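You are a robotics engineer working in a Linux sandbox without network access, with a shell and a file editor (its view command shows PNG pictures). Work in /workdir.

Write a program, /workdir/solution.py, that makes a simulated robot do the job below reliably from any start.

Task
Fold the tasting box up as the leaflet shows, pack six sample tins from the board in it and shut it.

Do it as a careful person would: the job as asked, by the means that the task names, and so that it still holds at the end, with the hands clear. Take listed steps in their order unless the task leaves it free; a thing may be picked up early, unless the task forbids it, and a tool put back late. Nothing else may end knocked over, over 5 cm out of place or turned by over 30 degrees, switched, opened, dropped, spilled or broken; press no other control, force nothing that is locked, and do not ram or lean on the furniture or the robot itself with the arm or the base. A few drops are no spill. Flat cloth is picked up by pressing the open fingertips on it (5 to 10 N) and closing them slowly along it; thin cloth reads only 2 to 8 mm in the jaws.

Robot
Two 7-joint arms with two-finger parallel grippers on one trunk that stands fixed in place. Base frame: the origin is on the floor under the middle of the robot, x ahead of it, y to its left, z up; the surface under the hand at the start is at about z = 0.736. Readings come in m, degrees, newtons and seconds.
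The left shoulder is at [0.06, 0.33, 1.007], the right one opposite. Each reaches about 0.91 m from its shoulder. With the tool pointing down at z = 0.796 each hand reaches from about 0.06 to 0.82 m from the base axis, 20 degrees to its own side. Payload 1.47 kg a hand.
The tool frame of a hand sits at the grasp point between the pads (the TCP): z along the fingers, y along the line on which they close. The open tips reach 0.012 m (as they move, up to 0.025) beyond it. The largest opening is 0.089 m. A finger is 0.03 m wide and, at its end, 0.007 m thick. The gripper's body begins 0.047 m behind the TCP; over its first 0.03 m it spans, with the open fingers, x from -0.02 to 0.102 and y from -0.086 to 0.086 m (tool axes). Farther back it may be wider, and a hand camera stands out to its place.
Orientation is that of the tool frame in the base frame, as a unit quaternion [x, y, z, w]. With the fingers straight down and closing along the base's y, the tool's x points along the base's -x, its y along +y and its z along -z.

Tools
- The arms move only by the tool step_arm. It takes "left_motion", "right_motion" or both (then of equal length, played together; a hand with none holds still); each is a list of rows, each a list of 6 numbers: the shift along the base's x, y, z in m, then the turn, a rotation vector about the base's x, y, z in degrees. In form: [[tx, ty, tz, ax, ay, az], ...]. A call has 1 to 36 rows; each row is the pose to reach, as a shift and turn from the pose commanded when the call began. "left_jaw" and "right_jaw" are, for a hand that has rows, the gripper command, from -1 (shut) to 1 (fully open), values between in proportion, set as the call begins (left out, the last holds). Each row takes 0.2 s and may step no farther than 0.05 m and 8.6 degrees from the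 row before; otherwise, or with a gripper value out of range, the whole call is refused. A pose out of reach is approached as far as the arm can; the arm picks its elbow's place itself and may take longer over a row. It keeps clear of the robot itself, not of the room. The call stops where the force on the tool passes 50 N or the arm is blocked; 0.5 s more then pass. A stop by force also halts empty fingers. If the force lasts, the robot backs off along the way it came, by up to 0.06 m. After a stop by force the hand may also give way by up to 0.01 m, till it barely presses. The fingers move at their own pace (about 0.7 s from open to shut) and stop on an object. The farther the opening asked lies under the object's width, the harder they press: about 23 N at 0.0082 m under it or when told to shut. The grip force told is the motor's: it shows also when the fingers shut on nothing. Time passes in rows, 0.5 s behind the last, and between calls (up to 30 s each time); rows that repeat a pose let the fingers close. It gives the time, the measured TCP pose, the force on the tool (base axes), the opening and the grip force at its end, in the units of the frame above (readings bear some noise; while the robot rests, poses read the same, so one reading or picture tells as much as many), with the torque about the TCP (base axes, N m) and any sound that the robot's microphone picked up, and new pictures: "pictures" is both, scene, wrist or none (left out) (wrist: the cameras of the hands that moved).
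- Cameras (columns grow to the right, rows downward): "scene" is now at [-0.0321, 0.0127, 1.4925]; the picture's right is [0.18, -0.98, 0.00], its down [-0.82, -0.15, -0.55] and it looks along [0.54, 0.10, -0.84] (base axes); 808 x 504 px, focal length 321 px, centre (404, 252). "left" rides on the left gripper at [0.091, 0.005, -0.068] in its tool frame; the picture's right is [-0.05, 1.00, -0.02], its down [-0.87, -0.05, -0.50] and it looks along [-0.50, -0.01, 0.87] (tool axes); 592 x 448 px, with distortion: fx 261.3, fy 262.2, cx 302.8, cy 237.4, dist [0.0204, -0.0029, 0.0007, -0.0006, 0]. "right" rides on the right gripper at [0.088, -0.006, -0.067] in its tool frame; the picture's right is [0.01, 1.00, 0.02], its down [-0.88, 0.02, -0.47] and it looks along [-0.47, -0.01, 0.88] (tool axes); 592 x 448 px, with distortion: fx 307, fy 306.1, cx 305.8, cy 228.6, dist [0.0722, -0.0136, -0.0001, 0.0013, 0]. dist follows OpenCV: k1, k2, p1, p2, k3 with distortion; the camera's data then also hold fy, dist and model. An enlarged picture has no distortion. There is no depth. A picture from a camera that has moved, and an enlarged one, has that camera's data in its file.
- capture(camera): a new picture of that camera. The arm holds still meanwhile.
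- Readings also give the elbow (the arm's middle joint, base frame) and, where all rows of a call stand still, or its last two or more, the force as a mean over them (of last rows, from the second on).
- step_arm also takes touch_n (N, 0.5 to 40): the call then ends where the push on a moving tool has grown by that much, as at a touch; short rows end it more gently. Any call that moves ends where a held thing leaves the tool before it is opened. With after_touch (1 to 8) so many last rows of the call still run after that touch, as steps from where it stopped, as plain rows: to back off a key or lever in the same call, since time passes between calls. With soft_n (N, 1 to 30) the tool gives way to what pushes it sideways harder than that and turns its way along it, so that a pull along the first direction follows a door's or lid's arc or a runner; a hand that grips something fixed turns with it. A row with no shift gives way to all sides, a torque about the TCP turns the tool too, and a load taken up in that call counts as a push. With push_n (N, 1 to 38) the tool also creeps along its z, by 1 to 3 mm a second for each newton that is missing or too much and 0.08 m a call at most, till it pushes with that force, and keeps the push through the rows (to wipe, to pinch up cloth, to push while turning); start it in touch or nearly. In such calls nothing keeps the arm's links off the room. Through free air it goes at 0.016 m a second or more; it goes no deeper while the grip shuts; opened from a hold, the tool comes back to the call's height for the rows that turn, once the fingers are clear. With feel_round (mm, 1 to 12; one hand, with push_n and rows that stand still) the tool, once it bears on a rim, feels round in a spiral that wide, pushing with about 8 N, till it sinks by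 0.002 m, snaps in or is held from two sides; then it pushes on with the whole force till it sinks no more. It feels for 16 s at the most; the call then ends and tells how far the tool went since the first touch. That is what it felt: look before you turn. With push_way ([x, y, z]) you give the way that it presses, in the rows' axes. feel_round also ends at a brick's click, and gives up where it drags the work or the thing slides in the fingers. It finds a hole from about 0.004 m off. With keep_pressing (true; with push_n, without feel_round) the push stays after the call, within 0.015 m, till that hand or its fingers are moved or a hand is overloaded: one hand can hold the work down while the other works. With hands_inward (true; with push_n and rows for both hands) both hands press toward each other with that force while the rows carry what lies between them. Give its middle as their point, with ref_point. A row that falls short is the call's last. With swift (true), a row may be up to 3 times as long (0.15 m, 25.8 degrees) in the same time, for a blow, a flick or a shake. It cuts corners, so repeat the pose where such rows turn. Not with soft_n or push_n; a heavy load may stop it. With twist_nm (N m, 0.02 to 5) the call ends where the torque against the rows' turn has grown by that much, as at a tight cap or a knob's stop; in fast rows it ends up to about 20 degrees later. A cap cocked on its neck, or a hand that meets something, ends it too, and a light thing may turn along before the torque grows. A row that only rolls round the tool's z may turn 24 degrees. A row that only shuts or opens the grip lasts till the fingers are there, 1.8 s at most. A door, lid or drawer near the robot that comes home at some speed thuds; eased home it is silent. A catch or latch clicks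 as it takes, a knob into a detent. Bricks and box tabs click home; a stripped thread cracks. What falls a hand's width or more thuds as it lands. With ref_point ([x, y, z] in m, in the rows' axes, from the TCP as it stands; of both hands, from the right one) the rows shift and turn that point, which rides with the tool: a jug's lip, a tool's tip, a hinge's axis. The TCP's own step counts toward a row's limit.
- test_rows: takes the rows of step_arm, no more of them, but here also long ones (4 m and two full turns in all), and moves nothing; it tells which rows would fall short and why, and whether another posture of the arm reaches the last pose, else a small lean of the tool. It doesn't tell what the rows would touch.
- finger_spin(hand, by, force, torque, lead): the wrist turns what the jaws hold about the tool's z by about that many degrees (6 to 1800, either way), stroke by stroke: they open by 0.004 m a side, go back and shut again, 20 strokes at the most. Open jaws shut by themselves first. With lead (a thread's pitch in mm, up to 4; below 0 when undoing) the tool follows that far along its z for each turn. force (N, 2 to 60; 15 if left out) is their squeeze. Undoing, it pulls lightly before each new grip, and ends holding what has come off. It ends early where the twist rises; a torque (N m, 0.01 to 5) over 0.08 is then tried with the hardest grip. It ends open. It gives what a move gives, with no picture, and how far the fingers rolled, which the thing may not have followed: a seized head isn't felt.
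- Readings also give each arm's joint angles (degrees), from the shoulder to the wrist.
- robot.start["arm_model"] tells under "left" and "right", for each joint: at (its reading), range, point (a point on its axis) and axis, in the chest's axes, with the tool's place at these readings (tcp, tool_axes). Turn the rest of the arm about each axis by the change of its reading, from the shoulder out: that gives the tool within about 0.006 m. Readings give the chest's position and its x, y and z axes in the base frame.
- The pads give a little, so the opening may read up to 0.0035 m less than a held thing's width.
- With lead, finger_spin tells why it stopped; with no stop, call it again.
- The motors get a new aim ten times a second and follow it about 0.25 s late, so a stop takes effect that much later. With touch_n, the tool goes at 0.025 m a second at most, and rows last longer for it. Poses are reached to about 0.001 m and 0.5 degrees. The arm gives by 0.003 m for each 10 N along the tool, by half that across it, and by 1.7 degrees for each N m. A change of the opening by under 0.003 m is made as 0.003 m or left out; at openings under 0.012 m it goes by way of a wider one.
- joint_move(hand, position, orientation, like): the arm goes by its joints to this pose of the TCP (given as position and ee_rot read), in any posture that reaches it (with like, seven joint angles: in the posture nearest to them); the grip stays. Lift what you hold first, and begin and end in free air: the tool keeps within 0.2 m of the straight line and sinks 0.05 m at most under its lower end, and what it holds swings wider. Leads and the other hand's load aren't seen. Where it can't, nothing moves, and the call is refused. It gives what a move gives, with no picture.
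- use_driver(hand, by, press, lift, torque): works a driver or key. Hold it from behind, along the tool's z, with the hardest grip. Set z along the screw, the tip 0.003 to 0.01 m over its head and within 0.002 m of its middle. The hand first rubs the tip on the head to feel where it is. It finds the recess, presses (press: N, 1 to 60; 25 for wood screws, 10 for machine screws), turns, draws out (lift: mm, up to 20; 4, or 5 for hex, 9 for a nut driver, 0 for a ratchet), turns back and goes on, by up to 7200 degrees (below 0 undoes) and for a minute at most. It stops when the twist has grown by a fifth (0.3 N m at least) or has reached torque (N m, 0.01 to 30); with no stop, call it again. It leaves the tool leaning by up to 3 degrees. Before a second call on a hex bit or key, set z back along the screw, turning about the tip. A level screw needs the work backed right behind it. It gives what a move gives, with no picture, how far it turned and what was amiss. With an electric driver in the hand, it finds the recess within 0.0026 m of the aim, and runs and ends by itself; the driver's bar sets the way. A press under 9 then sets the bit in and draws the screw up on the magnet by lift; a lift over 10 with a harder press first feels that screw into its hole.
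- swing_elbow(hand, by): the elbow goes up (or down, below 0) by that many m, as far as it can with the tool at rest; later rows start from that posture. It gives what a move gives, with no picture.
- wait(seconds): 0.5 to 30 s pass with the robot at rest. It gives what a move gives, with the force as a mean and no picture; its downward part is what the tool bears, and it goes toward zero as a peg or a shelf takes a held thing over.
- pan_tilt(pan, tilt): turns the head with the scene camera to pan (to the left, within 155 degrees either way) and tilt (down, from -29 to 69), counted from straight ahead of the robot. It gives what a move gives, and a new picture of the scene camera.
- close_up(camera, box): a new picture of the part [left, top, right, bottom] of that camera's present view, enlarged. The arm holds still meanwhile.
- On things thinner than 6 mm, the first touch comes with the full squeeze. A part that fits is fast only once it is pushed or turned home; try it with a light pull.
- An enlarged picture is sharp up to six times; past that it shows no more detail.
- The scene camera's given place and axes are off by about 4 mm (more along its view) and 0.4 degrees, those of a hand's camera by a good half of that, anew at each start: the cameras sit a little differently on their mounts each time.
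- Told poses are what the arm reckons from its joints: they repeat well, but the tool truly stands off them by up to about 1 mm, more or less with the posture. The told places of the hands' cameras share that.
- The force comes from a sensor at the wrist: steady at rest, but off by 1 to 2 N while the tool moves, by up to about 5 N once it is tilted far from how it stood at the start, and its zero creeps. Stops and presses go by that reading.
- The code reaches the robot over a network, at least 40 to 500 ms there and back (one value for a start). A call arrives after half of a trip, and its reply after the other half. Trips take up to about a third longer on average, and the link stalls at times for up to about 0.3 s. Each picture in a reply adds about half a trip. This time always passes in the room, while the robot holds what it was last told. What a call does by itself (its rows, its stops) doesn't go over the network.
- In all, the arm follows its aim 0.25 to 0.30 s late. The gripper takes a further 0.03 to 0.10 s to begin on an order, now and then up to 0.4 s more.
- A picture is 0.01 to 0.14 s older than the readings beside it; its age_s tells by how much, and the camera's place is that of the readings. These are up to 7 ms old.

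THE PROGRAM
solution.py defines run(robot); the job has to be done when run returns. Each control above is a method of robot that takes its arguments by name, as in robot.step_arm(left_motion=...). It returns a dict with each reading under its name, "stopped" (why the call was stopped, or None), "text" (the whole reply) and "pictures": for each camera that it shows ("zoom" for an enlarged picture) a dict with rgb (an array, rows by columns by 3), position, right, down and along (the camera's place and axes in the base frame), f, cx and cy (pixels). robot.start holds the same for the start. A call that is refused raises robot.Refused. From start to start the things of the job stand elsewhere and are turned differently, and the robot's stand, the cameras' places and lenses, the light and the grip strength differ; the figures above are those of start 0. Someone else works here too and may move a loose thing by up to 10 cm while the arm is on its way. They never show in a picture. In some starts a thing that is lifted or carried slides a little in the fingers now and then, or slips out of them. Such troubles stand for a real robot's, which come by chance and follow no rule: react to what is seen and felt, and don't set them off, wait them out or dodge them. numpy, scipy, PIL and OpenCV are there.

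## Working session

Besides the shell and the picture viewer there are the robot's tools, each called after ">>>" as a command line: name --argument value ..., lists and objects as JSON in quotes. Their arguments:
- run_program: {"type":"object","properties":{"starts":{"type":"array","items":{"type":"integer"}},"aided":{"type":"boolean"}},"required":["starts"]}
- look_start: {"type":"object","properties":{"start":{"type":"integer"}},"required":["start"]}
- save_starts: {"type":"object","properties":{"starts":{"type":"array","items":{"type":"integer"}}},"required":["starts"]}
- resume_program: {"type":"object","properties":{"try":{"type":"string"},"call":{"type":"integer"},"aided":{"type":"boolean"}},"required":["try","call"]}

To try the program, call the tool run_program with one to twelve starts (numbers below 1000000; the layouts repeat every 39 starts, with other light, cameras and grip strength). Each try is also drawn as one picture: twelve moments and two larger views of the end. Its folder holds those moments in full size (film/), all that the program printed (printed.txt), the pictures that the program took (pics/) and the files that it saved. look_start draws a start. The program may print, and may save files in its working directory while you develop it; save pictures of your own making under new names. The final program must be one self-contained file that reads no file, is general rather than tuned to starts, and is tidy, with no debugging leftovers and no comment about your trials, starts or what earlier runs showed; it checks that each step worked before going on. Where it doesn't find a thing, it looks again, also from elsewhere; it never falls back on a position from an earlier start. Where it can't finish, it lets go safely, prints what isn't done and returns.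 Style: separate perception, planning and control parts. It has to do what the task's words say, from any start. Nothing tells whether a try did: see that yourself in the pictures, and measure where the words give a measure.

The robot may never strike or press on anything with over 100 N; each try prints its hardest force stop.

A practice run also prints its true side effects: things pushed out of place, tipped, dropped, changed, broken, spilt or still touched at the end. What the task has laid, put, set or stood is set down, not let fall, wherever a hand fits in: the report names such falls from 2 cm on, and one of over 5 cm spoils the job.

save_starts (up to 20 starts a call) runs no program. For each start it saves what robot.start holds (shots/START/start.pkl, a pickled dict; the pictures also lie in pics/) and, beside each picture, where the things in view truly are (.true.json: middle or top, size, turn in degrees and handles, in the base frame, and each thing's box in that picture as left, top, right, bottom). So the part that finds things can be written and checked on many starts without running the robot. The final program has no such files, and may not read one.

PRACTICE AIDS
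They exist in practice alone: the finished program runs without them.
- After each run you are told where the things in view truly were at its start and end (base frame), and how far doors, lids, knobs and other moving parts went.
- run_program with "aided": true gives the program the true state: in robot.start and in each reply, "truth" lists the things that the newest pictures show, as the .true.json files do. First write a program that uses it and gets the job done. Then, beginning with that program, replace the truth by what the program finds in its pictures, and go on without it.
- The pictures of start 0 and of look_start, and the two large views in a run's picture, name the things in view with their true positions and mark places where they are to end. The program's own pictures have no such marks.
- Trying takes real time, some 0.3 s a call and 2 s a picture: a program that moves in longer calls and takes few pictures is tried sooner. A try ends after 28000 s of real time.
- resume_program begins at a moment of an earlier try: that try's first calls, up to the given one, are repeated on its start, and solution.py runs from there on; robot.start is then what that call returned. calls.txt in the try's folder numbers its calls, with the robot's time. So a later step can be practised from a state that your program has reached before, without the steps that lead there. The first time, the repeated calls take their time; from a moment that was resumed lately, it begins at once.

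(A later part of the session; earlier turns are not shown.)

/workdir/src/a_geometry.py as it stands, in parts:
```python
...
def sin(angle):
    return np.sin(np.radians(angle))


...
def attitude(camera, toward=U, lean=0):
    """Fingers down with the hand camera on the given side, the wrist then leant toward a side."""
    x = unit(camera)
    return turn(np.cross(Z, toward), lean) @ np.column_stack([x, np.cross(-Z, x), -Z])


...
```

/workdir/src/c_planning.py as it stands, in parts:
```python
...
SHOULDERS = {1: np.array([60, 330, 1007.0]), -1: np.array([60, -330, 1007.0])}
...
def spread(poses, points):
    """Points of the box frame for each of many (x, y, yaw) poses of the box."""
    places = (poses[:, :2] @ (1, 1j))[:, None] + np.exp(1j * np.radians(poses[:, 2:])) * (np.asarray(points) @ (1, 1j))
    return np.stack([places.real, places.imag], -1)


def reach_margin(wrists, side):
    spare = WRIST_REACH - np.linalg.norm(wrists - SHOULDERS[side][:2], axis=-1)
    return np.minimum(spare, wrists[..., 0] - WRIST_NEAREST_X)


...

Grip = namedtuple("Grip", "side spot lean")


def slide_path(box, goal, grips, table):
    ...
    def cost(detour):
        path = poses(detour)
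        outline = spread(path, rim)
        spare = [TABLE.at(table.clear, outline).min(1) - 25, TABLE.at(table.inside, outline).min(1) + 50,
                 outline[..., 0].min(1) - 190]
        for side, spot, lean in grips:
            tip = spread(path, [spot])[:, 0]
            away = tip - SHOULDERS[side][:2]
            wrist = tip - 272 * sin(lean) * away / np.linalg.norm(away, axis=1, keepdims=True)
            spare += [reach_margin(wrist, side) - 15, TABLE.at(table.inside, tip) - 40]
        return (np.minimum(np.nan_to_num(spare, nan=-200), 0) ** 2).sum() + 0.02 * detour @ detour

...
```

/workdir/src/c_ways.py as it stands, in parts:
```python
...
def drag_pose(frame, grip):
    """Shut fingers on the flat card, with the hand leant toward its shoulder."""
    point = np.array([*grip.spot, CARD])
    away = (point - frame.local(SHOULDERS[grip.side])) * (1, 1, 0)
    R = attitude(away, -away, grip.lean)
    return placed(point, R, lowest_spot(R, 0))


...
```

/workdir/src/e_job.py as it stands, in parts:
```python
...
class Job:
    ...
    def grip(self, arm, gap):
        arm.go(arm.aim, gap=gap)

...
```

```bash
        self.hover(arm, standby_pose(arm.side))

    def hold(self, arm, u, v, lean=35, force=28):
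        """Pin the card to the table with shut fingers."""
        if self.holding != (arm, u, v):
            self.stand_by(self.rig.other(arm))
            self.holding = None
            self.approach(arm, hold_pose(arm.side, u, v, lean), 0)
            arm.go(*[arm.aim] * 5, push_n=force, soft_n=1, keep_pressing=True, push_way=[0, 0, -1])
            arm.aim, self.holding = arm.pose, (arm, u, v)
            self.relocate()

    def let_go(self):
        """Open what is pinched and lift both hands off."""
        for arm in self.rig.arms:
            if 1.5 < arm.gap < 20:
                self.grip(arm, arm.gap + 20)
            arm.rise(self.box.level + 125)
        self.holding = None

    def park(self):
        self.let_go()
        for arm in self.rig.arms:
            goal = Pose(np.array(self.PARKS[arm.side], float), attitude(U))
            if np.linalg.norm(goal.p - arm.aim.p) > 10:
                arm.travel(goal, self.box.level + 170, 0)

    # ---- looking

    def survey(self):
        """With the hands out of the way, map the table and find the box on it."""
        self.park()
        for gaze in self.GAZES:
            if gaze != self.gaze:
                self.robot.pan_tilt(pan=gaze[0], tilt=gaze[1])
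                self.gaze = gaze
            try:
                self.box = self.eyes.survey(self.box)
                return
            except Failure as trouble:
                print(f"{trouble}; looking again")
        raise Failure("the box was not found")

    def relocate(self, strictly=False):
        """Follow the box's small shifts. Where no hand holds it, it must still be there."""
        found = self.eyes.track(self.box)
        if found is None and strictly:
            raise Failure("the box is not where it was")
        self.box = found or self.box

    def check_raised(self, name, least):
        angle = self.eyes.fold_angle(self.box, name, range(0, 111, 5))
        self.box = self.box.bent({name: angle})
        if angle < least:
            raise Failure(f"the {name} stands at only {angle} degrees")

    def feel_table(self):
        """Find the table's height by a touch on the blank."""
        arm = self.right
        self.survey()
        pose = drag_pose(self.box, Grip(-1, (0, 0), 33))
        self.approach(arm, raised(pose, 28), 0)
        if not self.go(arm, raised(pose, -25), touch_n=5):
            raise Failure("the table was not felt")
        arm.go(*[arm.aim] * 5, push_n=6, push_way=[0, 0, -1])
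        arm.aim = arm.pose
        self.box = self.box.at(self.box.origin + Z * (arm.pose.p - self.box.pose(pose).p)[2], self.box.yaw)

    def calibrate(self):
        """Look at the blank with all cameras, those of the hands from two opposite sides."""
        self.make_room(TRAY_WORK)
        views = [self.eyes.outline(self.box).view]
        for arm, u, way in ((self.left, 110, U), (self.right, -120, V)):
            for camera in (-way, way):
                self.hover(arm, placed(u * U + 30 * camera + 150 * Z, attitude(camera)), OPEN)
                self.rig.wait(0.5)
                views.append(self.eyes.view(arm.name))
            self.stand_by(arm)
        before = self.box
        self.relocate(strictly=True)
        if np.linalg.norm(self.box.origin - before.origin) > 2:
            raise Failure("the blank was moved")
        self.box = self.eyes.calibrate(before, views)

    # ---- placing the box

    def make_room(self, needs):
        """Bring the box to where both hands can work on it."""
        for _ in range(4):
            self.survey()
            goal = better_place(self.box, needs, self.eyes.table)
            if goal is None:
                return
            if self.box.folds["inner wall"] == 90:
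                self.carry(goal)
            else:
                self.drag(goal)
        raise Failure("the box did not get to where it can be worked on")

    def drag(self, goal):
        """Slide the blank under the fingertips of both hands."""
        flat = self.box.folds["left side"] < 10
        grips = {self.right: Grip(-1, (-45, -60) if flat else (0, 0), 33), self.left: Grip(1, (190, 50), 33)}
        path = slide_path(self.box, goal, grips.values(), self.eyes.table)
        for arm, grip in grips.items():
            self.hover(arm, drag_pose(self.box, grip), 0)
        self.relocate(strictly=True)
        for way, step in (([(self.box, 14), (self.box, 4), (self.box, 0), (self.box, -3)], 30), ([(frame, -3) for frame in path], 14)):
            ways = {arm: [frame.pose(raised(drag_pose(frame, grip), z)) for frame, z in way] for arm, grip in grips.items()}
            if self.rig.move(ways, step=step)["stopped"]:
                raise Failure("the blank did not slide")

    def pinch_front(self, v):
        self.approach(self.right, pinch_pose(v), 30)
        self.grip(self.right, 0)
        if not 4 < self.right.gap < 14:
            raise Failure("the front wall is not between the fingers")
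        self.holding = (self.right, -66, v)

    def carry(self, goal):
        """Slide the finished tray by its front wall."""
        path = slide_path(self.box, goal, [Grip(-1, (-66, 0), 0)], self.eyes.table)
        self.pinch_front(0)
        self.right.go(*[frame.pose(pinch_pose(0)) for frame in path], step=14)

    # ---- folding

    def lift_edge(self, arm, flap, top):
        """Press a finger pad on the cut edge of a flat flap and take it up by friction."""
        self.approach(arm, edge_pose(flap, 0, -5, 5.5), HOOK_GAP)
        arm.aim, unloaded = arm.pose, self.force(arm)
        self.go(arm, edge_pose(flap, 0, -5, -2), step=3)
        height = self.box.where(arm.pose)[2] - edge_pose(flap, 0, -5, 0).p[2] + 0.2
        self.go(arm, *[edge_pose(flap, 0, depth, height) for depth in (-5, -1, 2, 4, 6, 6)])
        depth = 6 + np.clip((14 - (self.force(arm) - unloaded) @ flap.out) / 2, -1, 5)
        self.go(arm, *[edge_pose(flap, angle, depth, height) for angle in (0, *sweep(0, top, 5))])
        if (self.force(arm) - unloaded) @ flap.out < 2:
            raise Failure("the flap slipped off the finger")

    def crease(self, name, flap, peak, dwell, pushed=None):
        """Lift a flap, and bend it so far over that it springs back to where it is wanted."""
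        arm, top, pushed = self.left, lift_angle(flap), pushed or flap
        self.lift_edge(arm, flap, top)
        self.box = self.box.bent({name: top})
        self.relocate()
        self.go(arm, push_pose(flap, top, 10, -14), *bend_way(pushed, peak))
        if dwell:
            self.rig.wait(dwell)
        self.go(arm, *ease_way(pushed, peak))
        self.box = self.box.bent({name: rest_angle(peak) + dwell})
        self.stand_by(arm)
        self.relocate()
        self.check_raised(name, 45)

    def fold_side(self, sign):
        self.hold(self.right, -25, -45 * sign)
        self.crease(f"{SIDES[sign]} side", Flap(12, 86.5 * sign, sign * V, 48.2), 164, 5)

    def fold_ear(self, arm, sign, end):
        way = ear_way(sign, end)
        self.approach(arm, way[0], 0, 95)
        self.go(arm, *way[1:], angle=13)
        self.box = self.box.bent({f"{SIDES[sign]} {'back' if end > 0 else 'front'} ear": 88})

    def fold_back_ear(self, sign):
        self.hold(self.right, -25, 45)
        self.fold_ear(self.left, sign, 1)

    def fold_front_ear(self, sign):
        self.hold(self.left, 45, 0, force=33)
        self.fold_ear(self.right, sign, -1)
        self.relocate()
        self.go(self.right, *nudge_way(sign))

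    def fold_front_wall(self):
        arm = self.right
        self.hold(self.left, 45, 0, force=33)
        self.lift_edge(arm, Flap(-119.5, 0, -U, 49), 52)
        self.box = self.box.bent({"front wall": 5, "rim": 22, "inner wall": 22})
        self.relocate()
        for way in front_up_way():
            self.go(arm, *way)
        self.box = self.box.bent({"front wall": 43, "rim": 9, "inner wall": 9})
        arm.rise(arm.aim.p[2] + 35)
        self.stand_by(arm)
        self.check_raised("front wall", 25)

    def lock_front_wall(self):
        """Roll the inner wall over the ears, squeeze it home and press its tabs into their slots."""
        arm, clicks = self.right, self.rig.clicks
        self.hold(self.left, 45, 0, force=33)
        self.relocate()
        self.hover(arm, inner_pad_pose(-165, 112, 10, ROLL_GAP), ROLL_GAP)
        self.go(arm, roll_pose(30, 18, 15), step=25)
        for way in roll_ways():
            self.go(arm, *way)
        down = [inner_pad_pose(-32, z, lean, LOCK_GAP) for z, lean in ((34, 8), (24, 0), (6, 0))]
        arm.go(*[self.box.pose(pose) for pose in down], step=6, gap=LOCK_GAP)
        arm.go(*[self.box.pose(inner_pad_pose(-59, 6, 0, 12))] * 6, step=4, gap=0)
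        self.rig.wait(2)
        if arm.gap > 13:
            raise Failure("the inner wall did not go home")
        self.box = self.box.squared(["front wall", "rim", "inner wall", "left side", "right side", "left front ear", "right front ear"])
        self.grip(arm, LOCK_GAP)
        for v in (FRONT_V, 47, -47):
            arm.rise(self.box.level + 90)
            self.approach(arm, placed((-62, v, 55), attitude(-V)), 0, 90)
            self.go(arm, *[placed((-62, v, 43), attitude(-V))] * 6, step=2)
            if self.rig.clicks >= clicks + 2:
                return
        raise Failure("the tabs did not click into their slots")

    def fold_wing(self, sign):
        self.hold(self.right, 150, -40 * sign, 26)
        self.crease(f"{SIDES[sign]} wing", Flap(197, 81.5 * sign, sign * V, 40.2), 162, 5)

    def fold_tuck(self):
        """The front flap is left standing out a little: its spring is what holds the lid shut."""
        self.hold(self.right, 150, 40, 26)
        self.crease("tuck", Flap(245, 25, U, 41), 134, 0, pushed=Flap(245, -25, U, 41))

    def raise_back_wall(self):
        """Lift the lid by a wing till a finger gets under it, then push the back wall upright."""
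        arm = self.left
        self.holding = None
        self.pinch_front(-20)
        if self.box.folds["back wall"] < 15:
            self.approach(arm, wing_pose(0), 24)
            self.grip(arm, 0)
            self.go(arm, *[wing_pose(a) for a in (*sweep(0, 68, 7), *[68] * 10, *sweep(68, 30, 7))])
            self.grip(arm, 24)
            arm.go(arm.shifted(-45 * arm.aim.R[:, 2]))
            self.box = self.box.bent({"back wall": 25, "lid": 0})
        way = lid_up_way(92)
        self.hover(arm, way[0], 0, 170)
        self.relocate()
        self.go(arm, *way, step=30)
        self.rig.wait(4)
        self.go(arm, *way[::-1], step=30)
        self.box = self.box.bent({"back wall": 43})
        self.stand_by(arm)
        self.check_raised("back wall", 30)
        self.let_go()

    # ---- packing

    def pack(self):
        for _ in range(14):
            self.stand_by(self.right)
            self.relocate(strictly=True)
            packed = self.eyes.tins(self.box, self.box.origin, 130)
            packed = [tin for tin in packed if min(np.linalg.norm(self.box.local(tin) - slot) for slot in SLOTS) < 10]
            if len(packed) == len(SLOTS):
                return
            tins = self.loose_tins(packed)
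            tin = min(tins, key=lambda tin: np.linalg.norm(tin - self.box.origin))
            others = packed + [other for other in tins if other is not tin]
            slot = max(SLOTS, key=lambda slot: min([42] + [np.linalg.norm(self.box.local(other) - slot) for other in others]))
            if self.pick(tin, others):
                self.set_down(slot)
        raise Failure("the tins did not all get into the box")

    def loose_tins(self, packed):
        """The tins that are still to be packed: beside the box if there are any, else farther off."""
        for y in (self.box.origin[1] - 200, self.box.origin[1] + 300):
            tins = [tin for tin in self.eyes.tins(self.box, np.array([560, y]), np.array([280, 310]))
                    if all(np.linalg.norm(tin - other) > 20 for other in packed)]
            if tins:
                return tins
        raise Failure(f"only {len(packed)} tins were found")

    def pick(self, tin, others):
        arm, R = self.right, tin_attitude(tin, others)
        arm.travel(tin_pose(tin, R), self.box.level + 115, 56)
        level = tin[2] + TIN_HEIGHT
        rings = find_rings(self.eyes.view(arm.name), tin[:2] - 36, tin[:2] + 36, level)
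        if not rings:
            return False
        pose = tin_pose(np.append(rings[0], tin[2]), R)
        if not arm.go(raised(pose, 26), step=30)["stopped"] and not arm.go(pose, touch_n=8)["stopped"]:
            self.grip(arm, 0)
            if arm.gap > 28:
                return True
        self.grip(arm, 56)
        return False

    def set_down(self, slot):
        arm, pose = self.right, tin_pose(slot, attitude(-U - V))
        arm.rise(self.box.level + 92)
        above = Pose(np.array([*pose.p[:2], 92]), pose.R)
        arm.go(*arm.swing(self.box.pose(above)), step=35)
        if arm.gap < 28:
            return
        self.relocate()
        arm.go(self.box.pose(above), self.box.pose(raised(pose, 10)), step=25)
        self.go(arm, raised(pose, -1.5), touch_n=4)
        self.grip(arm, arm.gap + 8)

    # ---- shutting

    def shut(self):
        """The left hand swings the lid down while the right one steers its front flap in."""
        left, right = self.left, self.right
        self.approach(right, front_tip_pose(-68, 52), 0)
        self.go(right, front_tip_pose(-68, 44), step=4)
        self.holding = (right, -68, 0)
        way = lid_up_way(90)
        self.hover(left, way[0], 0, 170)
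        self.relocate()
        self.go(left, *way, step=30)
        self.go(left, lid_pose(90, 12, 65), *[lid_pose(90, a, 62 + a / 5, 49 - 0.27 * a) for a in sweep(15, 54, 6)], step=15)
        left.go(*[left.aim] * 3, gap=STRADDLE_GAP)
        self.go(left, straddle_pose(52, 6), straddle_pose(58, 4), straddle_pose(58), step=12)
        self.box = self.box.bent({"back wall": 89, "lid": 58})
        self.go(right, front_tip_pose(-70, 56), front_tip_pose(-105, 60), front_tip_pose(-100, 118), tuck_pose(58, 30), step=15)
        self.go(right, *[tuck_pose(58, tuck) for tuck in sweep(40, 112, 10)])
        steps = [(61, 112), (64, 112), (67, 112), (70, 113), (72, 113), (74, 113), (76, 111), (78, 108)]
        self.rig.move({left: [self.box.pose(straddle_pose(lid)) for lid, _ in steps],
                       right: [self.box.pose(tuck_pose(lid, tuck)) for lid, tuck in steps]})
        self.go(right, front_tip_pose(-75, 58), front_tip_pose(-110, 62), step=10)
        self.go(left, *[straddle_pose(lid) for lid in sweep(80, 96, 2)])
        self.rig.wait(4)
        left.go(left.shifted(55 * Z), step=5)
        self.box = self.box.bent({"back wall": 88, "lid": 92, "tuck": 88})
        self.park()
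        self.rig.wait(3)
        self.check_raised("lid", 85)

    # ---- the whole

    def attempt(self, needs, step, *args):
        """Do a step; where it fails, free the hands, see to the box's place and try again."""
        for tries_left in (3, 2, 1, 0):
            try:
                if tries_left < 3 and needs:
                    self.make_room(needs)
                return step(*args)
            except Failure as trouble:
                if not tries_left:
                    raise
                print(f"{trouble}; trying again")

    def steps(self):
        """The job's parts, each with its steps and the room that these need."""
        tray = [(None, self.feel_table), (None, self.calibrate),
                *[(TRAY_WORK, self.fold_side, sign) for sign in (1, -1)],
                *[(TRAY_WORK, self.fold_back_ear, sign) for sign in (-1, 1)],
                *[(TRAY_WORK, self.fold_front_ear, sign) for sign in (1, -1)],
                (TRAY_WORK, self.fold_front_wall), (TRAY_WORK, self.lock_front_wall)]
        lid = [(None, self.make_room, LID_WORK), *[(LID_WORK, self.fold_wing, sign) for sign in (1, -1)],
               (LID_WORK, self.fold_tuck), (LID_WORK, self.raise_back_wall)]
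        return {"folding the box": tray + lid, "packing the tins": [(LID_WORK, self.pack)],
                "shutting the lid": [(LID_WORK, self.shut)]}


def run(robot):
    job = Job(robot)
    parts = job.steps()
    try:
        for part, steps in list(parts.items()):
            for step in steps:
                job.attempt(*step)
            del parts[part]
        print("The box is folded, packed and shut.")
    except (Failure, robot.Refused) as trouble:
        print(f"Gave up: {trouble}. Not done: {', '.join(parts)}.")
        job.let_go()
E
cat > dev/spy.py <<'E'


# ---------------- dev only
import pickle,time,traceback
np.set_printoptions(suppress=True,precision=1,linewidth=170)
SHORT={'left side':'Ls','right side':'Rs','left front ear':'Lfe','right front ear':'Rfe','left back ear':'Lbe','right back ear':'Rbe','front wall':'fw','wall top':'top','inner wall':'in','back wall':'bw','lid':'lid','left lid wing':'Lw','right lid wing':'Rw','lid flap':'tuck'}
def fmt(a): return '['+' '.join('%.1f'%x for x in a)+']'
class Spy:
    def __init__(s,robot):
        s._r=robot; s.truth={}; s.shown={}; s.clock=0; s.Refused=robot.Refused; s.n=FIRST; s.job=None; s.f=open('log.txt','w')
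        s.start=robot.start
        if 'left_position' not in s.start: s.start=robot.wait(seconds=0.5); s.n+=1
        s._take(s.start); globals()['SPY']=s
    def _take(s,r):
        s.clock=r.get('clock',s.clock)
        for t in r.get('truth') or []: s.truth[t['name'].replace('tasting box ','')]=t
        return r
    def __getattr__(s,name):
        f=getattr(s._r,name)
        def g(**k):
            r=s._take(f(**k)); s.n+=1
            if name in('step_arm','wait'):
                extra=[l for l in r['text'].split('\n') if not l.startswith(('left_','right_','clock','chest','head','left joints','right joints','stops so far'))]
                out=[]
                for n in('left','right'):
                    if n+'_motion' in k or name=='wait':
                        b=s.job.box; R=Rotation.from_quat(r[n+'_ee_rot']).as_matrix(); gap=r[n+'_finger_gap']*1000
                        out.append('%s%s F%s g%.0f'%(n[0].upper(),fmt(b.local(np.array(r[n+'_position'])*1000+R[:,2]*tip_reach(gap))),fmt(np.array(r[n+'_ft_force'])@b.R),gap))
                log(' ',*out,('> '+' | '.join(extra)[:200]) if extra else '')
            return r
        return g
def log(*a):
    ch=''
    for n,t in SPY.truth.items():
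        if 'now' in t and abs(t['now']-SPY.shown.get(n,0))>0.7: SPY.shown[n]=t['now']; ch+=' %s=%.0f'%(SHORT.get(n,n),t['now'])
    print('%d %.0fs'%(SPY.n,SPY.clock),*a,ch,file=SPY.f,flush=True)
def err(b):
    t=SPY.truth.get('tasting box')
    return '' if not t or b is None else 'err'+fmt([*(b.origin-np.array([*t['centre'][:2],t['foot_top_z'][0]])*1000),wrap(b.yaw-t['yaw']-90)])
def spy_on(cls,name,after):
    f=getattr(cls,name)
    def g(s,*a,**k):
        r=f(s,*a,**k); after(s,r,*a); return r
    setattr(cls,name,g)
FITS=[]
def note_fit(s,r,box):
    log('  fit',fmt([*r[0].origin[:2],r[0].yaw]),'q%.2f'%r[1],err(r[0]))
    FITS.append(dict(n=SPY.n,box=(box.origin,box.yaw,box.folds,box.loose),mount=s.view.mount.copy(),hiders=s.view.hiders,pos=s.view.picture['position'],cx=s.view.picture['cx']))
    pickle.dump(FITS,open('fits.pkl','wb'))
spy_on(Outline,'fit',note_fit)
spy_on(Eyes,'fold_angle',lambda s,r,box,name,a:log('  angle',name,r))
spy_on(Eyes,'calibrate',lambda s,r,*a:log('  calib',err(r),*[fmt(m*[1,1,1,10,10,10]) for m in s.mounts.values()]))
spy_on(Eyes,'tins',lambda s,r,box,*a:log('  tins',*[fmt(box.local(t)) for t in r]))
def run(robot):
    spy=Spy(robot); job=spy.job=Job(spy)
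    steps=[s for p in job.steps().values() for s in p]; first=0
    if STATE:
        first,o,yaw,folds,loose,mounts,hold=STATE; job.box=Box(o,yaw,{**job.box.folds,**folds},loose); job.gaze=job.GAZES[0]
        for m,v in zip(job.eyes.mounts.values(),mounts): m[:]=v
        if hold: job.holding=(getattr(job,hold[0]),*hold[1:])
        job.eyes.table=Table(job.eyes.view('scene'),job.box.level)
    try:
        for i,step in list(enumerate(steps))[first:LAST]:
            b=job.box; h=job.holding
            print(repr((SPY.n,(i,b.origin.round(2).tolist(),round(float(b.yaw),2),{k:round(float(v),1) for k,v in b.folds.items() if v},b.loose,[m.round(3).tolist() for m in job.eyes.mounts.values()],h and (h[0].name,*h[1:])))),file=open('states.txt','a'),flush=True)
            log('STEP',i,step[1].__name__,*[a for a in step[2:] if isinstance(a,int)])
            if RETRY or i<2: job.attempt(*step)
            else: step[1](*step[2:])
        print('done')
    except Exception as e:
        log('FAIL',traceback.format_exc()); print('FAIL',i,repr(e))
    log('END'); print(' '.join('%s=%.0f'%(SHORT.get(n,n),t['now']) for n,t in spy.truth.items() if 'now' in t))
    job.eyes.outline(job.box)
E
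cat > dev/build.sh <<'E'
#!/bin/bash
# build.sh [last step] [retry 0/1] [run dir, first step]   |  build.sh final
cd /workdir; cat src/a_geometry.py src/b_perception.py src/c_planning.py src/c_ways.py src/d_control.py src/e_job.py > solution.py; cp solution.py dev/full.py
if [ "$1" != final ]; then
  st="(0,None)"; [ -n "$3" ] && st=$(grep "^([0-9]*, ($4," runs/$3*/states.txt | tail -1) && echo "resume $(ls -d runs/$3*) at call $(echo $st | cut -d, -f1 | tr -d '(')"
  echo -e "\n\nLAST=${1:-99}; RETRY=${2:-0}; FIRST,STATE=$st" >> solution.py; cat dev/spy.py >> solution.py
fi
python3 -m py_compile solution.py; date
E
chmod +x dev/build.sh; dev/build.sh; cat > dev/p3.py <<'E'
import sys,pickle,json,time; sys.path.insert(0,'dev')
from full import *
def hiders(st):
    class R: start=st
    return Rig(R).solids()
def things(s): return [t for c in('scene','left','right') for t in json.load(open(f'shots/{s}/pics/000_{c}.true.json'))['things']]
def world(s):
    st=pickle.load(open(f'shots/{s}/start.pkl','rb')); t=[t for t in things(s) if t['name']=='tasting box'][0]; z=t['foot_top_z'][0]*1000
    v=View(st['pictures']['scene'],np.zeros(6),hiders(st)); T=Table(v,z); o=Outline(v,TABLE,z,T); b=o.search(Box((500,150,z),0))
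    b,q=Outline(v,Grid(b.origin[:2]-330,b.origin[:2]+330,1.5),z,T).fit(b); T.mark_obstacles(b)
    ob=(T.clear<0)&(v.cover(TABLE,v.hiders,z)==0); x,y=np.moveaxis(TABLE.points,-1,0)
    lf=ndimage.binary_opening(ob&(x>600)&(y>-250)&(y<650)&(v.at(v.warmth,TABLE.points,z)<T.grey+0.3)&(v.at(v.light,TABLE.points,z)>T.light+0.2),iterations=2)
    if lf.any(): ob|=TABLE.cover([TABLE.points[lf]])>0
    T.clear=signed_distance(~ob); return T,b,st
def handpts():
    blk=lambda xs,y,zs:np.mgrid[xs[0]:xs[1]:5j,-y:y:5j,zs[0]:zs[1]:5j].reshape(3,-1).T
    return np.vstack([blk((-15,15),13,(-20,25)),blk((-20,20),55,(-35,-60)),blk((-37,37),65,(-60,-150)),blk((-57,-33),22,(-78,-118)),blk((70,112),22,(-60,-105)),blk((-55,55),55,(-150,-300))])
if __name__=='__main__':
  from scipy.spatial.distance import cdist
  H=handpts()
  for s in range(39):
    T,b,st=world(s); t0=time.process_time(); g=better_place(b,TRAY_WORK,T)
    if g is None: print(s,'stay'); continue
    grips=[Grip(-1,(-45,-60),33),Grip(1,(190,50),33)]; path=slide_path(b,g,grips,T); P=np.array([[*f.origin[:2],f.yaw] for f in [b]+path])
    cl=TABLE.at(T.clear,spread(P,BLANK_RIM)).min(1); ins=TABLE.at(T.inside,spread(P,BLANK_RIM)).min()
    po=[[f.pose(drag_pose(f,q)) for q in grips] for f in [b]+path]
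    rm=[min(reach_margin((p[k].p-247*p[k].R[:,2])[:2],q.side) for p in po) for k,q in enumerate(grips)]
    hh=min(cdist(*[a.p+H@a.R.T for a in p]).min() for p in po[::3])
    print(s,P[0].round().astype(int),g.astype(int),'clear %d>%d in %d reach %d %d hh %d'%(cl[0],cl[2:].min(),ins,*rm,hh))
E
python3 dev/p3.py
```

```text
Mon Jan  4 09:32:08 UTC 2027
0 [475 218 -15] [494 192  85] clear 40>34 in 11 reach 103 91 hh 41
1 [441 186  72] [452 222  85] clear -3>23 in 22 reach 145 50 hh 136
2 [557 154  -7] [524 216  65] clear -20>50 in -50 reach 138 126 hh 40
3 [469 101  28] [482 132  85] clear 93>82 in -25 reach 121 78 hh 104
4 [480 148 140] [464 168  85] clear 5>24 in 17 reach -1 -57 hh 77
5 [525  65  62] [482 132  85] clear 0>36 in 62 reach 194 78 hh 139
6 [566 103  97] [524 216  65] clear -4>37 in -5 reach 85 121 hh 136
7 stay
8 stay
9 [516 333  83] [446 288  75] clear 60>27 in 12 reach 39 86 hh 134
10 [489 181 -18] [476 138  85] clear 44>25 in -18 reach 108 72 hh 41
11 [621  52 116] [530  90 100] clear -4>42 in -41 reach 61 79 hh 117
12 [530 134 108] [482 186  85] clear 2>24 in 65 reach 95 55 hh 137
13 [435 175   7] [482 186  85] clear 72>28 in -10 reach 80 79 hh 63
14 [514 321   6] [482 276  80] clear -18>13 in -49 reach 68 94 hh 39
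15 [467 135  55] [482 186  85] clear -7>46 in -6 reach 154 79 hh 124
16 [527 179  28] [518 192  80] clear 107>78 in -28 reach 144 132 hh 88
17 [497  79   5] [464 150  85] clear 14>24 in 2 reach 114 55 hh 69
18 [543 214  68] [470 258  65] clear 13>28 in -15 reach 97 139 hh 133
19 [554 152  -5] [518 192  80] clear 29>24 in -8 reach 143 132 hh 50
20 [672  60 125] [524 222  75] clear -9>35 in -5 reach 45 105 hh 99
21 [428 331   9] [434 312  70] clear 37>6 in -16 reach 79 93 hh 41
22 [425 241  -4] [446 300  80] clear 18>23 in 20 reach 61 71 hh 40
23 stay
24 [561 286  43] [494 234  85] clear 91>43 in 9 reach 92 94 hh 99
25 [448  74 -12] [482 132  85] clear 48>25 in -13 reach 64 78 hh 52
26 [645 110 127] [536 126  95] clear -34>25 in -48 reach -7 95 hh 104
27 [549 193  10] [524 210  80] clear 26>26 in -11 reach 127 139 hh 60
28 [511 105  49] [482 132  85] clear 40>40 in 55 reach 184 78 hh 132
29 [543 152  11] [524 216  65] clear 24>25 in -13 reach 142 168 hh 68
30 stay
31 [545 261   2] [488 288  70] clear -13>1 in -45 reach 48 143 hh 40
32 [481 -37  97] [518  96 100] clear 10>34 in -41 reach 179 53 hh 133
33 [584 245 -23] [548 234  65] clear -21>23 in -52 reach 97 107 hh 41
34 [605  73 109] [530 222  65] clear -12>26 in -27 reach 80 101 hh 130
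35 stay
36 [549 151 126] [530 210  60] clear 3>27 in -72 reach 1 27 hh 116
37 [460 169 -27] [476 138  85] clear 13>25 in -14 reach 79 72 hh 43
38 [421  85  56] [464 138  85] clear 4>36 in 12 reach 109 60 hh 133
```

```bash
cd /workdir && python3 - <<'E'
s=open('src/c_planning.py').read()
s=s.replace('''Grip = namedtuple("Grip", "side spot lean")
''','''class Grip(namedtuple("Grip", "side spot most_lean")):
    """Where a hand takes hold to slide the box."""

    def lean(self, distance):
        """How far the hand leans toward its shoulder at this distance from it."""
        return np.interp(distance, [270, 460], [0, self.most_lean])
''').replace('''        for side, spot, lean in grips:
            tip = spread(path, [spot])[:, 0]
            away = tip - SHOULDERS[side][:2]
            wrist = tip - 272 * sin(lean) * away / np.linalg.norm(away, axis=1, keepdims=True)
            spare += [reach_margin(wrist, side) - 15,''','''        for grip in grips:
            tip = spread(path, [grip.spot])[:, 0]
            away = tip - SHOULDERS[grip.side][:2]
            distance = np.linalg.norm(away, axis=1, keepdims=True)
            wrist = tip - 272 * sin(grip.lean(distance)) * away / distance
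            spare += [reach_margin(wrist, grip.side) - 15,''')
open('src/c_planning.py','w').write(s)
s=open('src/c_ways.py').read()
s=s.replace('attitude(away, -away, grip.lean)','attitude(away, -away, grip.lean(np.linalg.norm(away)))')
open('src/c_ways.py','w').write(s)
E
dev/build.sh 6
```

```text
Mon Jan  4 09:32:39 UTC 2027
```

>>> run_program --starts '[0,14]' --aided true

```text
start 0: the program ran to its end; ended at 206 s after 109 calls; force stops 0; side effects: taster is still touched; picture: runs/046_start0/film.png
truly, at the start (base frame, m): tasting box middle [0.488, 0.217, 0.738], turned -104.0 degrees; sample tin middle [0.476, -0.179, 0.757], turned -33.0 degrees; tasting box inside top [0.49, 0.217, 0.739], turned -104.0 degrees; sample tin middle [0.411, -0.06, 0.757], turned -138.0 degrees; sample tin middle [0.551, -0.178, 0.757], turned -73.0 degrees; sample tin middle [0.408, -0.14, 0.757], turned 45.0 degrees; sample tin middle [0.555, -0.107, 0.757], turned -127.0 degrees; sample tin middle [0.465, -0.077, 0.757], turned -89.0 degrees; tasting box right side middle [0.461, 0.11, 0.738], turned to 0.0 degrees (shut 90.0, open 0.0); board middle [0.478, -0.122, 0.741], turned -93.0 degrees; tasting box right front ear middle [0.369, 0.133, 0.738], turned to -0.0 degrees (shut 90.0, open 0.0); tasting box front wall middle [0.397, 0.24, 0.738], turned to -0.0 degrees (shut 90.0, open 0.0); tasting box wall top middle [0.371, 0.247, 0.738], turned to -0.0 degrees (shut 90.0, open 0.0); tasting box inner wall middle [0.345, 0.253, 0.738], turned to 0.0 degrees (shut 90.0, open 0.0); tasting box right back ear middle [0.551, 0.088, 0.738], turned to 0.0 degrees (shut 90.0, open 0.0); tasting box back wall middle [0.578, 0.195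, 0.738], turned to -0.0 degrees (shut 90.0, open 0.0)
truly, at the end (base frame, m): tasting box middle [0.452, 0.178, 0.738], turned -28.0 degrees; sample tin middle [0.476, -0.179, 0.757], turned -33.0 degrees; tasting box inside top [0.453, 0.179, 0.739], turned -28.0 degrees; sample tin middle [0.411, -0.06, 0.757], turned -138.0 degrees; sample tin middle [0.551, -0.178, 0.757], turned -73.0 degrees; sample tin middle [0.408, -0.14, 0.757], turned 45.0 degrees; sample tin middle [0.555, -0.107, 0.757], turned -127.0 degrees; sample tin middle [0.465, -0.077, 0.757], turned -89.0 degrees; tasting box left side middle [0.374, 0.219, 0.762], turned to 85.0 degrees (shut 90.0, open 0.0); tasting box left back ear middle [0.432, 0.274, 0.764], turned to 70.2 degrees (shut 90.0, open 0.0); tasting box front wall middle [0.409, 0.095, 0.738], turned to 0.7 degrees (shut 90.0, open 0.0); tasting box back wall middle [0.496, 0.26, 0.738], turned to 0.0 degrees (shut 90.0, open 0.0); tasting box left front ear middle [0.317, 0.149, 0.76], turned to -38.0 degrees (shut 90.0, open 0.0); tasting box wall top middle [0.396, 0.071, 0.739], turned to 0.1 degrees (shut 90.0, open 0.0); tasting box left lid wing middle [0.45, 0.387, 0.738], turned to 0.1 degrees (shut 90.0, open 0.0); tasting box right side middle [0.531, 0.136, 0.762], turned to 83.5 degrees (shut 90.0, open 0.0)
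truly, parts that move: tasting box right side turns from 90 (shut) to 0 (open) degrees: 0 at the start, 0 to 147.4 on the way, 83.5 at the end; tasting box right front ear turns from 90 (shut) to 0 (open) degrees: -0 at the start, -30.2 to 0.1 on the way, -13 at the end; tasting box front wall turns from 90 (shut) to 0 (open) degrees: -0 at the start, -0 to 0.8 on the way, 0.7 at the end; tasting box wall top turns from 90 (shut) to 0 (open) degrees: -0 at the start, -0 to 0.1 on the way, 0.1 at the end; tasting box inner wall turns from 90 (shut) to 0 (open) degrees: 0 at the start, 0 to 0 on the way, 0 at the end; tasting box right back ear turns from 90 (shut) to 0 (open) degrees: 0 at the start, -30.2 to 53.2 on the way, 53.2 at the end; tasting box back wall turns from 90 (shut) to 0 (open) degrees: -0 at the start, -0 to -0 on the way, 0 at the end; tasting box left front ear turns from 90 (shut) to 0 (open) degrees: -0 at the start, -70.3 to -0 on the way, -38 at the end
done
Rs=84 Rfe=-13 fw=1 top=0 in=0 Rbe=53 bw=0 Lfe=-38 Ls=85 lid=-0 Lw=0 tuck=0 Lbe=70 Rw=0

start 14: the program ran to its end; ended at 290 s after 147 calls; force stops 0; side effects: taster is still touched; picture: runs/046_start14/film.png
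truly, at the start (base frame, m): tasting box middle [0.518, 0.314, 0.738], turned -84.0 degrees; sample tin middle [0.651, -0.004, 0.757], turned -154.0 degrees; tasting box inside top [0.52, 0.314, 0.74], turned -84.0 degrees; sample tin middle [0.489, -0.025, 0.757], turned -74.0 degrees; sample tin middle [0.555, -0.004, 0.757], turned -29.0 degrees; sample tin middle [0.616, 0.084, 0.757], turned 39.0 degrees; sample tin middle [0.603, -0.044, 0.757], turned -8.0 degrees; sample tin middle [0.576, -0.099, 0.757], turned 0.0 degrees; tasting box front wall middle [0.425, 0.304, 0.738], turned to -0.0 degrees (shut 90.0, open 0.0); tasting box wall top middle [0.398, 0.302, 0.738], turned to -0.0 degrees (shut 90.0, open 0.0); tasting box inner wall middle [0.371, 0.299, 0.738], turned to 0.0 degrees (shut 90.0, open 0.0); tasting box left front ear middle [0.413, 0.414, 0.738], turned to -0.0 degrees (shut 90.0, open 0.0); tasting box right front ear middle [0.435, 0.194, 0.738], turned to -0.0 degrees (shut 90.0, open 0.0); tasting box left side middle [0.507, 0.424, 0.738], turned to 0.0 degrees (shut 90.0, open 0.0); tasting box right side middle [0.529, 0.204, 0.738], turned to 0.0 degrees (shut 90.0, open 0.0); tasting box back wall middle [0.611, 0.323, 0.738], turned to -0.0 degrees (shut 90.0, open 0.0)
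truly, at the end (base frame, m): tasting box middle [0.483, 0.275, 0.738], turned -20.0 degrees; sample tin middle [0.651, -0.004, 0.757], turned -154.0 degrees; tasting box inside top [0.483, 0.276, 0.74], turned -20.0 degrees; sample tin middle [0.489, -0.025, 0.757], turned -74.0 degrees; sample tin middle [0.555, -0.004, 0.757], turned -29.0 degrees; sample tin middle [0.603, -0.044, 0.757], turned -8.0 degrees; tasting box left side middle [0.396, 0.305, 0.762], turned to 77.9 degrees (shut 90.0, open 0.0); tasting box left back ear middle [0.444, 0.361, 0.767], turned to 84.3 degrees (shut 90.0, open 0.0); tasting box front wall middle [0.451, 0.187, 0.739], turned to 0.7 degrees (shut 90.0, open 0.0); tasting box left front ear middle [0.35, 0.229, 0.758], turned to -40.1 degrees (shut 90.0, open 0.0); tasting box wall top middle [0.442, 0.161, 0.739], turned to 0.0 degrees (shut 90.0, open 0.0); tasting box back wall middle [0.514, 0.363, 0.738], turned to 0.0 degrees (shut 90.0, open 0.0); tasting box inner wall middle [0.433, 0.136, 0.739], turned to 0.0 degrees (shut 90.0, open 0.0); tasting box left lid wing middle [0.45, 0.482, 0.738], turned to 0.1 degrees (shut 90.0, open 0.0); tasting box lid middle [0.543, 0.445, 0.738], turned to 0.0 degrees (shut 90.0, open 0.0); tasting box right side middle [0.57, 0.243, 0.762], turned to 74.1 degrees (shut 90.0, open 0.0)
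truly, parts that move: tasting box front wall turns from 90 (shut) to 0 (open) degrees: -0 at the start, -0 to 0.8 on the way, 0.7 at the end; tasting box wall top turns from 90 (shut) to 0 (open) degrees: -0 at the start, -0 to -0 on the way, 0 at the end; tasting box inner wall turns from 90 (shut) to 0 (open) degrees: 0 at the start, 0 to 0 on the way, 0 at the end; tasting box left front ear turns from 90 (shut) to 0 (open) degrees: -0 at the start, -73.4 to -0 on the way, -40.1 at the end; tasting box right front ear turns from 90 (shut) to 0 (open) degrees: -0 at the start, -37.2 to -0 on the way, -16 at the end; tasting box left side turns from 90 (shut) to 0 (open) degrees: 0 at the start, 0 to 159.2 on the way, 77.9 at the end; tasting box right side turns from 90 (shut) to 0 (open) degrees: 0 at the start, 0 to 149.1 on the way, 74.1 at the end; tasting box back wall turns from 90 (shut) to 0 (open) degrees: -0 at the start, -0 to 0.3 on the way, 0 at the end
the box did not get to where it can be worked on; trying again
done
fw=1 top=0 in=0 Lfe=-40 Rfe=-16 Ls=78 Rs=74 bw=0 Lbe=84 Rbe=82 Lw=0 lid=-0 tuck=0 Rw=0
```

```bash
cd /workdir && cat runs/046_start0/log.txt | cut -c1-210; grep -E "fit|calib|STEP" runs/046_start14/log.txt | head -32
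```

```text
0 0s STEP 0 feel_table 
1 2s   L[410.8 181.1 283.1] F[-0.0 0.5 0.2] g0  
2 5s   R[-549.5 170.9 282.3] F[0.1 0.1 0.2] g0  
5 7s   fit [471.3 216.3 -14.4] q0.84 err[-16.7 -0.7 2.0 -0.4] 
6 11s   R[5.5 10.4 85.2] F[0.5 -0.2 0.8] g0  
7 11s   fit [474.3 215.8 -14.4] q1.00 err[-13.7 -1.2 2.0 -0.4] 
8 13s   R[4.1 11.6 38.3] F[-0.1 0.3 0.1] g0  
9 15s   R[4.6 11.6 9.5] F[-0.0 0.1 0.6] g0 > stopped in row 2 (right hand): the force on the tool changed by as much as was asked; the commanded pose now lies on the row's line, as far along as the tool got 
10 17s   R[4.9 12.1 9.3] F[-0.9 -2.5 6.6] g0  
10 17s STEP 1 calibrate 
11 19s   R[4.7 11.8 100.3] F[0.2 0.1 -0.1] g0  
12 20s   R[4.8 11.6 149.2] F[-0.1 0.3 -0.2] g0  
13 23s   R[13.6 -632.2 285.1] F[0.0 0.0 0.2] g0  
15 23s   fit [474.0 218.1 -14.5] q0.95 err[-15.0 -0.9 0.1 -0.5] 
16 27s   R[-40.5 -48.9 84.5] F[0.8 -0.1 -0.1] g0  
17 31s   L[202.1 52.3 85.4] F[-0.1 0.1 0.1] g0  
18 31s   fit [475.9 217.3 -14.6] q1.00 err[-13.1 -1.7 0.1 -0.6] 
19 33s   L[202.5 52.4 11.6] F[-2.1 -0.2 4.7] g0 R[-40.0 -47.6 11.4] F[-0.5 -1.0 3.8] g0  
20 41s   L[39.1 247.5 11.7] F[2.1 1.0 4.2] g0 R[-29.3 0.5 11.5] F[-2.5 0.8 5.4] g0  
21 45s   L[-54.0 158.4 9.1] F[1.0 2.0 5.6] g0 R[84.1 -49.8 11.4] F[-2.2 1.4 6.0] g0  
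22 48s   L[-53.9 155.6 102.4] F[0.0 0.2 0.1] g0  
23 49s   R[86.6 -53.1 105.0] F[0.0 0.2 -0.1] g0  
24 50s   L[-54.4 155.5 147.3] F[-0.1 0.2 -0.2] g0  
25 52s   L[-238.0 292.1 284.3] F[-0.4 0.3 0.0] g0  
26 53s   R[87.0 -52.8 149.5] F[-0.2 0.5 -0.2] g0  
27 56s   R[13.4 -633.6 285.1] F[0.1 -0.2 0.1] g0  
29 56s   fit [444.6 242.1 52.0] q0.98 err[-13.4 -1.9 0.1 -0.0] 
30 60s   R[-32.6 -60.0 84.6] F[0.4 0.2 -0.3] g0  
31 63s   L[199.2 42.1 83.7] F[0.5 -0.1 0.8] g0  
32 63s   fit [445.7 242.6 52.1] q0.94 err[-12.3 -1.4 0.1 0.1] 
33 66s   L[200.2 41.2 11.4] F[-2.3 2.3 8.2] g0 R[-31.6 -60.2 11.5] F[-0.7 -0.3 3.3] g0  
34 72s   L[122.8 69.7 8.8] F[2.7 -0.6 6.3] g0 R[-13.9 -138.7 11.2] F[-0.7 2.1 5.2] g0  
35 73s   L[120.1 71.4 102.3] F[-0.3 0.1 0.3] g0  
36 75s   R[-14.8 -139.2 104.8] F[0.0 -0.2 -0.3] g0  
37 76s   L[120.1 71.2 147.2] F[0.0 0.0 0.2] g0  
38 78s   L[172.5 294.2 284.8] F[-0.1 0.1 0.4] g0  
39 79s   R[-15.4 -139.6 149.3] F[0.2 0.0 -0.2] g0  
40 82s   R[-577.7 -302.5 285.1] F[-0.1 -0.1 0.0] g0  
42 82s   fit [461.6 198.9 73.8] q0.98 err[-13.4 -2.1 0.1 -0.2] 
44 86s   L[79.6 0.4 161.5] F[-0.1 0.2 0.3] g89  
45 87s   L[80.0 0.1 161.8] F[0.2 -0.1 0.3] g89 R[-610.9 -40.4 285.3] F[0.2 -0.0 -0.1] g0  
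47 91s   L[139.7 1.2 162.9] F[0.2 -0.0 -0.3] g89  
48 92s   L[139.6 1.2 162.7] F[0.1 0.1 0.2] g89 R[-611.0 -40.5 285.3] F[0.2 -0.2 0.0] g0  
50 94s   L[339.7 -40.0 142.8] F[0.2 -0.3 0.5] g89  
51 97s   R[-119.2 -30.6 162.7] F[-0.3 -1.1 0.4] g89  
52 98s   L[339.6 -39.0 142.0] F[-0.1 -0.1 0.3] g89 R[-119.7 -30.1 163.0] F[-0.1 -0.0 -0.3] g89  
54 101s   R[-119.8 29.8 162.9] F[0.3 -0.0 0.3] g89  
55 102s   L[339.7 -39.0 142.0] F[-0.3 -0.2 0.1] g89 R[-119.4 29.7 163.1] F[0.1 0.1 0.3] g89  
57 106s   R[-259.7 -19.9 142.2] F[-0.3 -0.1 0.3] g89  
58 106s   fit [461.6 198.9 73.8] q0.98 err[-13.4 -2.1 0.1 -0.2] 
58 106s   fit [461.6 198.9 73.8] q0.98 err[-13.4 -2.1 0.1 -0.2] 
58 106s   fit [473.3 206.0 74.1] q0.55 err[-1.7 5.0 0.1 0.1] 
58 106s   fit [472.9 193.1 73.9] q0.51 err[-2.1 -7.9 0.1 -0.1] 
58 106s   fit [475.6 198.1 74.0] q0.91 err[0.6 -2.9 0.1 0.0] 
58 106s   fit [474.3 200.3 74.1] q0.91 err[-0.7 -0.7 0.1 0.1] 
58 106s   calib err[-0.1 -1.6 0.1 0.0] [-0.8 -0.9 2.6 5.5 2.5 -2.9] [-1.5 -0.9 2.1 1.8 -0.7 0.1] [-0.7 0.1 -2.5 -0.3 -0.4 -0.1] 
58 106s STEP 2 fold_side 1 
59 107s   L[339.8 -39.5 142.5] F[0.1 -0.1 0.2] g89  
60 109s   R[-19.7 -45.1 86.0] F[0.2 -0.4 0.3] g0  
61 109s   fit [474.7 199.6 74.0] q0.96 err[-0.3 -1.4 0.1 -0.0] 
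62 111s   R[-19.6 -45.1 7.1] F[0.1 -0.1 0.1] g0  
63 113s   R[-17.3 -46.4 4.6] F[-2.8 1.7 24.4] g0  
64 113s   fit [476.5 201.6 74.0] q0.96 err[-0.5 -1.4 0.1 0.0] 
65 116s   L[10.7 124.6 80.9] F[0.3 0.4 0.0] g34  
66 116s   fit [476.6 200.6 73.8] q1.00 err[-0.4 -2.4 0.1 -0.2] 
67 118s   L[11.2 124.6 8.3] F[-0.0 -0.2 0.2] g34  
68 119s   L[10.8 122.3 3.7] F[-3.3 4.5 11.3] g34  
69 121s   L[12.2 116.3 3.5] F[-0.7 8.6 6.0] g36  
70 124s   L[12.9 105.3 29.1] F[1.9 12.7 3.6] g36   Ls=32
71 124s   fit [479.0 200.4 73.6] q1.00 err[0.0 -1.6 0.1 -0.4] 
72 131s   L[11.5 34.3 21.1] F[-2.1 10.2 17.5] g36   Lfe=-42 Ls=151 Lbe=-42
73 137s   L[11.7 33.1 17.4] F[-1.0 5.3 8.4] g35 R[-18.1 -46.3 4.5] F[-2.0 -0.7 28.0] g0   Lfe=-70 Ls=158 Lbe=-70
74 139s   L[12.1 88.4 51.3] F[-0.2 0.0 0.0] g34   Lfe=-38 Ls=92 Lbe=-38
75 140s   L[11.8 88.6 80.9] F[0.1 -0.3 0.2] g34  
76 143s   L[339.9 -39.4 129.0] F[-0.2 0.0 0.1] g34  
77 143s   fit [481.0 202.1 72.8] q0.88 err[0.0 -0.9 0.1 -0.2] 
78 143s   angle left side 95 
78 143s STEP 3 fold_side -1 
79 144s   L[339.9 -39.2 130.2] F[-0.1 -0.1 0.0] g34  
80 146s   R[-27.3 -38.2 61.1] F[0.3 -0.1 -0.2] g0  
81 148s   R[-19.2 44.2 85.9] F[0.3 0.3 0.3] g0  
82 148s   fit [476.9 199.3 72.6] q0.83 err[-0.1 -0.7 0.1 -0.4] 
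83 151s   R[-19.3 44.8 6.5] F[0.2 -0.0 0.0] g0  
84 152s   R[-17.5 43.9 4.5] F[-3.4 0.9 24.4] g0  
85 152s   fit [478.1 201.1 72.7] q0.87 err[0.1 -0.9 0.1 -0.3] 
86 156s   L[12.4 -122.9 80.5] F[0.1 -0.2 -0.1] g34  
88 158s   L[11.8 -122.7 7.3] F[0.1 -0.3 0.1] g34  
89 159s   L[12.1 -124.1 3.5] F[-0.9 -0.2 4.4] g34  
90 161s   L[12.8 -116.0 5.9] F[0.8 -7.4 -0.3] g36   Rs=2
91 164s   L[13.0 -103.1 35.1] F[0.8 -8.7 2.6] g36   Rs=41
93 170s   L[12.1 -41.0 24.9] F[-0.9 -5.7 13.9] g36   Rs=142 Rfe=-14 Rbe=-14
94 176s   L[12.2 -39.1 22.6] F[-0.6 -4.0 11.7] g36 R[-19.0 45.0 4.6] F[-3.5 1.4 27.5] g0   Rs=147 Rfe=-30 Rbe=-30
95 178s   L[12.1 -88.9 51.7] F[0.1 0.1 0.0] g34   Rs=86 Rfe=-13 Rbe=-13
96 179s   L[12.1 -89.7 80.4] F[0.0 0.0 0.1] g34  
97 182s   L[340.4 -40.6 129.8] F[-0.2 -0.2 0.3] g34  
98 182s   fit [477.6 201.9 72.8] q0.85 err[-0.4 -1.1 0.1 -0.2] 
99 182s   angle right side 85 
99 182s STEP 4 fold_back_ear -1 
100 185s   L[78.4 -132.2 72.1] F[-0.8 -0.6 0.1] g0  
101 185s   fit [477.2 200.7 72.9] q0.66 err[-0.8 -2.3 0.1 -0.1] 
102 188s   L[80.6 -131.7 26.2] F[-0.0 -0.3 0.2] g0  
103 194s   L[92.3 -51.1 66.0] F[-0.4 -0.3 -0.1] g0   fw=1 Rbe=53
103 194s STEP 5 fold_back_ear 1 
104 195s   L[92.7 -51.2 72.0] F[0.2 -0.2 0.3] g0  
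105 196s   L[79.8 131.2 71.8] F[-0.1 -0.3 0.4] g0   Rs=84
106 196s   fit [470.8 210.4 72.3] q0.26 err[18.8 32.4 0.1 10.3] 
107 199s   L[80.7 131.3 26.5] F[0.1 -0.1 0.2] g0  
108 205s   L[92.4 51.9 65.7] F[0.1 0.1 0.3] g0   Ls=85 Lbe=70
108 205s END 
0 0s STEP 0 feel_table 
5 7s   fit [511.9 321.3 6.2] q0.98 err[-6.1 7.3 1.0 0.2] 
7 13s   fit [514.0 320.2 6.1] q1.00 err[-4.0 6.2 1.0 0.1] 
10 20s STEP 1 calibrate 
15 26s   fit [514.1 322.8 6.3] q0.98 err[-4.9 7.8 -0.2 0.3] 
18 34s   fit [515.1 322.6 6.2] q1.00 err[-3.9 7.6 -0.2 0.2] 
28 54s   fit [535.0 309.4 22.3] q0.97 err[-4.0 8.4 -0.2 0.3] 
31 62s   fit [535.9 309.0 22.3] q1.00 err[-3.1 8.0 -0.2 0.3] 
41 82s   fit [516.9 262.2 41.5] q0.98 err[-4.1 8.2 -0.2 0.5] 
44 89s   fit [518.0 261.5 41.7] q0.97 err[-3.0 7.5 -0.2 0.7] 
54 109s   fit [509.2 278.4 50.8] q0.98 err[-3.8 7.4 -0.2 0.8] 
57 116s   fit [510.2 278.4 51.0] q0.97 err[-2.8 7.4 -0.2 1.0] 
67 135s   fit [489.6 285.6 67.6] q0.97 err[-3.4 6.6 -0.2 0.6] 
70 142s   fit [491.0 285.4 67.9] q0.95 err[-2.0 6.4 -0.2 0.9] 
80 160s   fit [481.1 282.0 73.0] q0.97 err[-3.9 6.0 -0.2 0.0] 
96 186s   fit [481.0 281.7 73.0] q0.97 err[-4.0 5.7 -0.2 0.0] 
96 186s   fit [481.1 282.0 73.0] q0.97 err[-3.9 6.0 -0.2 0.0] 
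96 186s   fit [483.1 275.8 72.4] q0.96 err[-1.9 -0.2 -0.2 -0.6] 
96 186s   fit [484.9 273.4 72.6] q0.90 err[-0.1 -2.6 -0.2 -0.4] 
96 186s   fit [489.4 278.0 73.1] q0.69 err[4.4 2.0 -0.2 0.1] 
96 186s   fit [480.3 269.1 72.9] q0.89 err[-4.7 -6.9 -0.2 -0.1] 
96 186s   calib err[-0.5 -1.3 -0.2 -0.4] [1.2 2.6 -5.2 1.4 4.4 3.3] [-0.6 0.0 -1.6 1.4 -0.5 -0.7] [4.5 2.2 3.1 -0.7 1.9 1.6] 
96 186s STEP 2 fold_side 1 
99 189s   fit [484.7 274.7 72.7] q0.96 err[-0.3 -1.3 -0.2 -0.3] 
102 193s   fit [486.2 276.7 72.8] q0.96 err[0.2 -1.3 -0.2 -0.2] 
104 196s   fit [486.4 277.1 72.7] q1.00 err[0.4 -0.9 -0.2 -0.3] 
109 205s   fit [488.1 277.1 72.0] q0.97 err[-0.9 -0.9 -0.2 -1.0] 
115 224s   fit [489.3 277.2 72.6] q0.88 err[-0.7 -0.8 -0.2 -0.4] 
116 224s STEP 3 fold_side -1 
120 230s   fit [485.2 273.7 72.3] q0.83 err[-0.8 -1.3 -0.2 0.3] 
123 234s   fit [486.5 275.5 72.5] q0.86 err[-0.5 -0.5 -0.2 0.5] 
125 238s   fit [486.9 275.8 72.5] q0.86 err[-0.1 -1.2 -0.2 0.5] 
```

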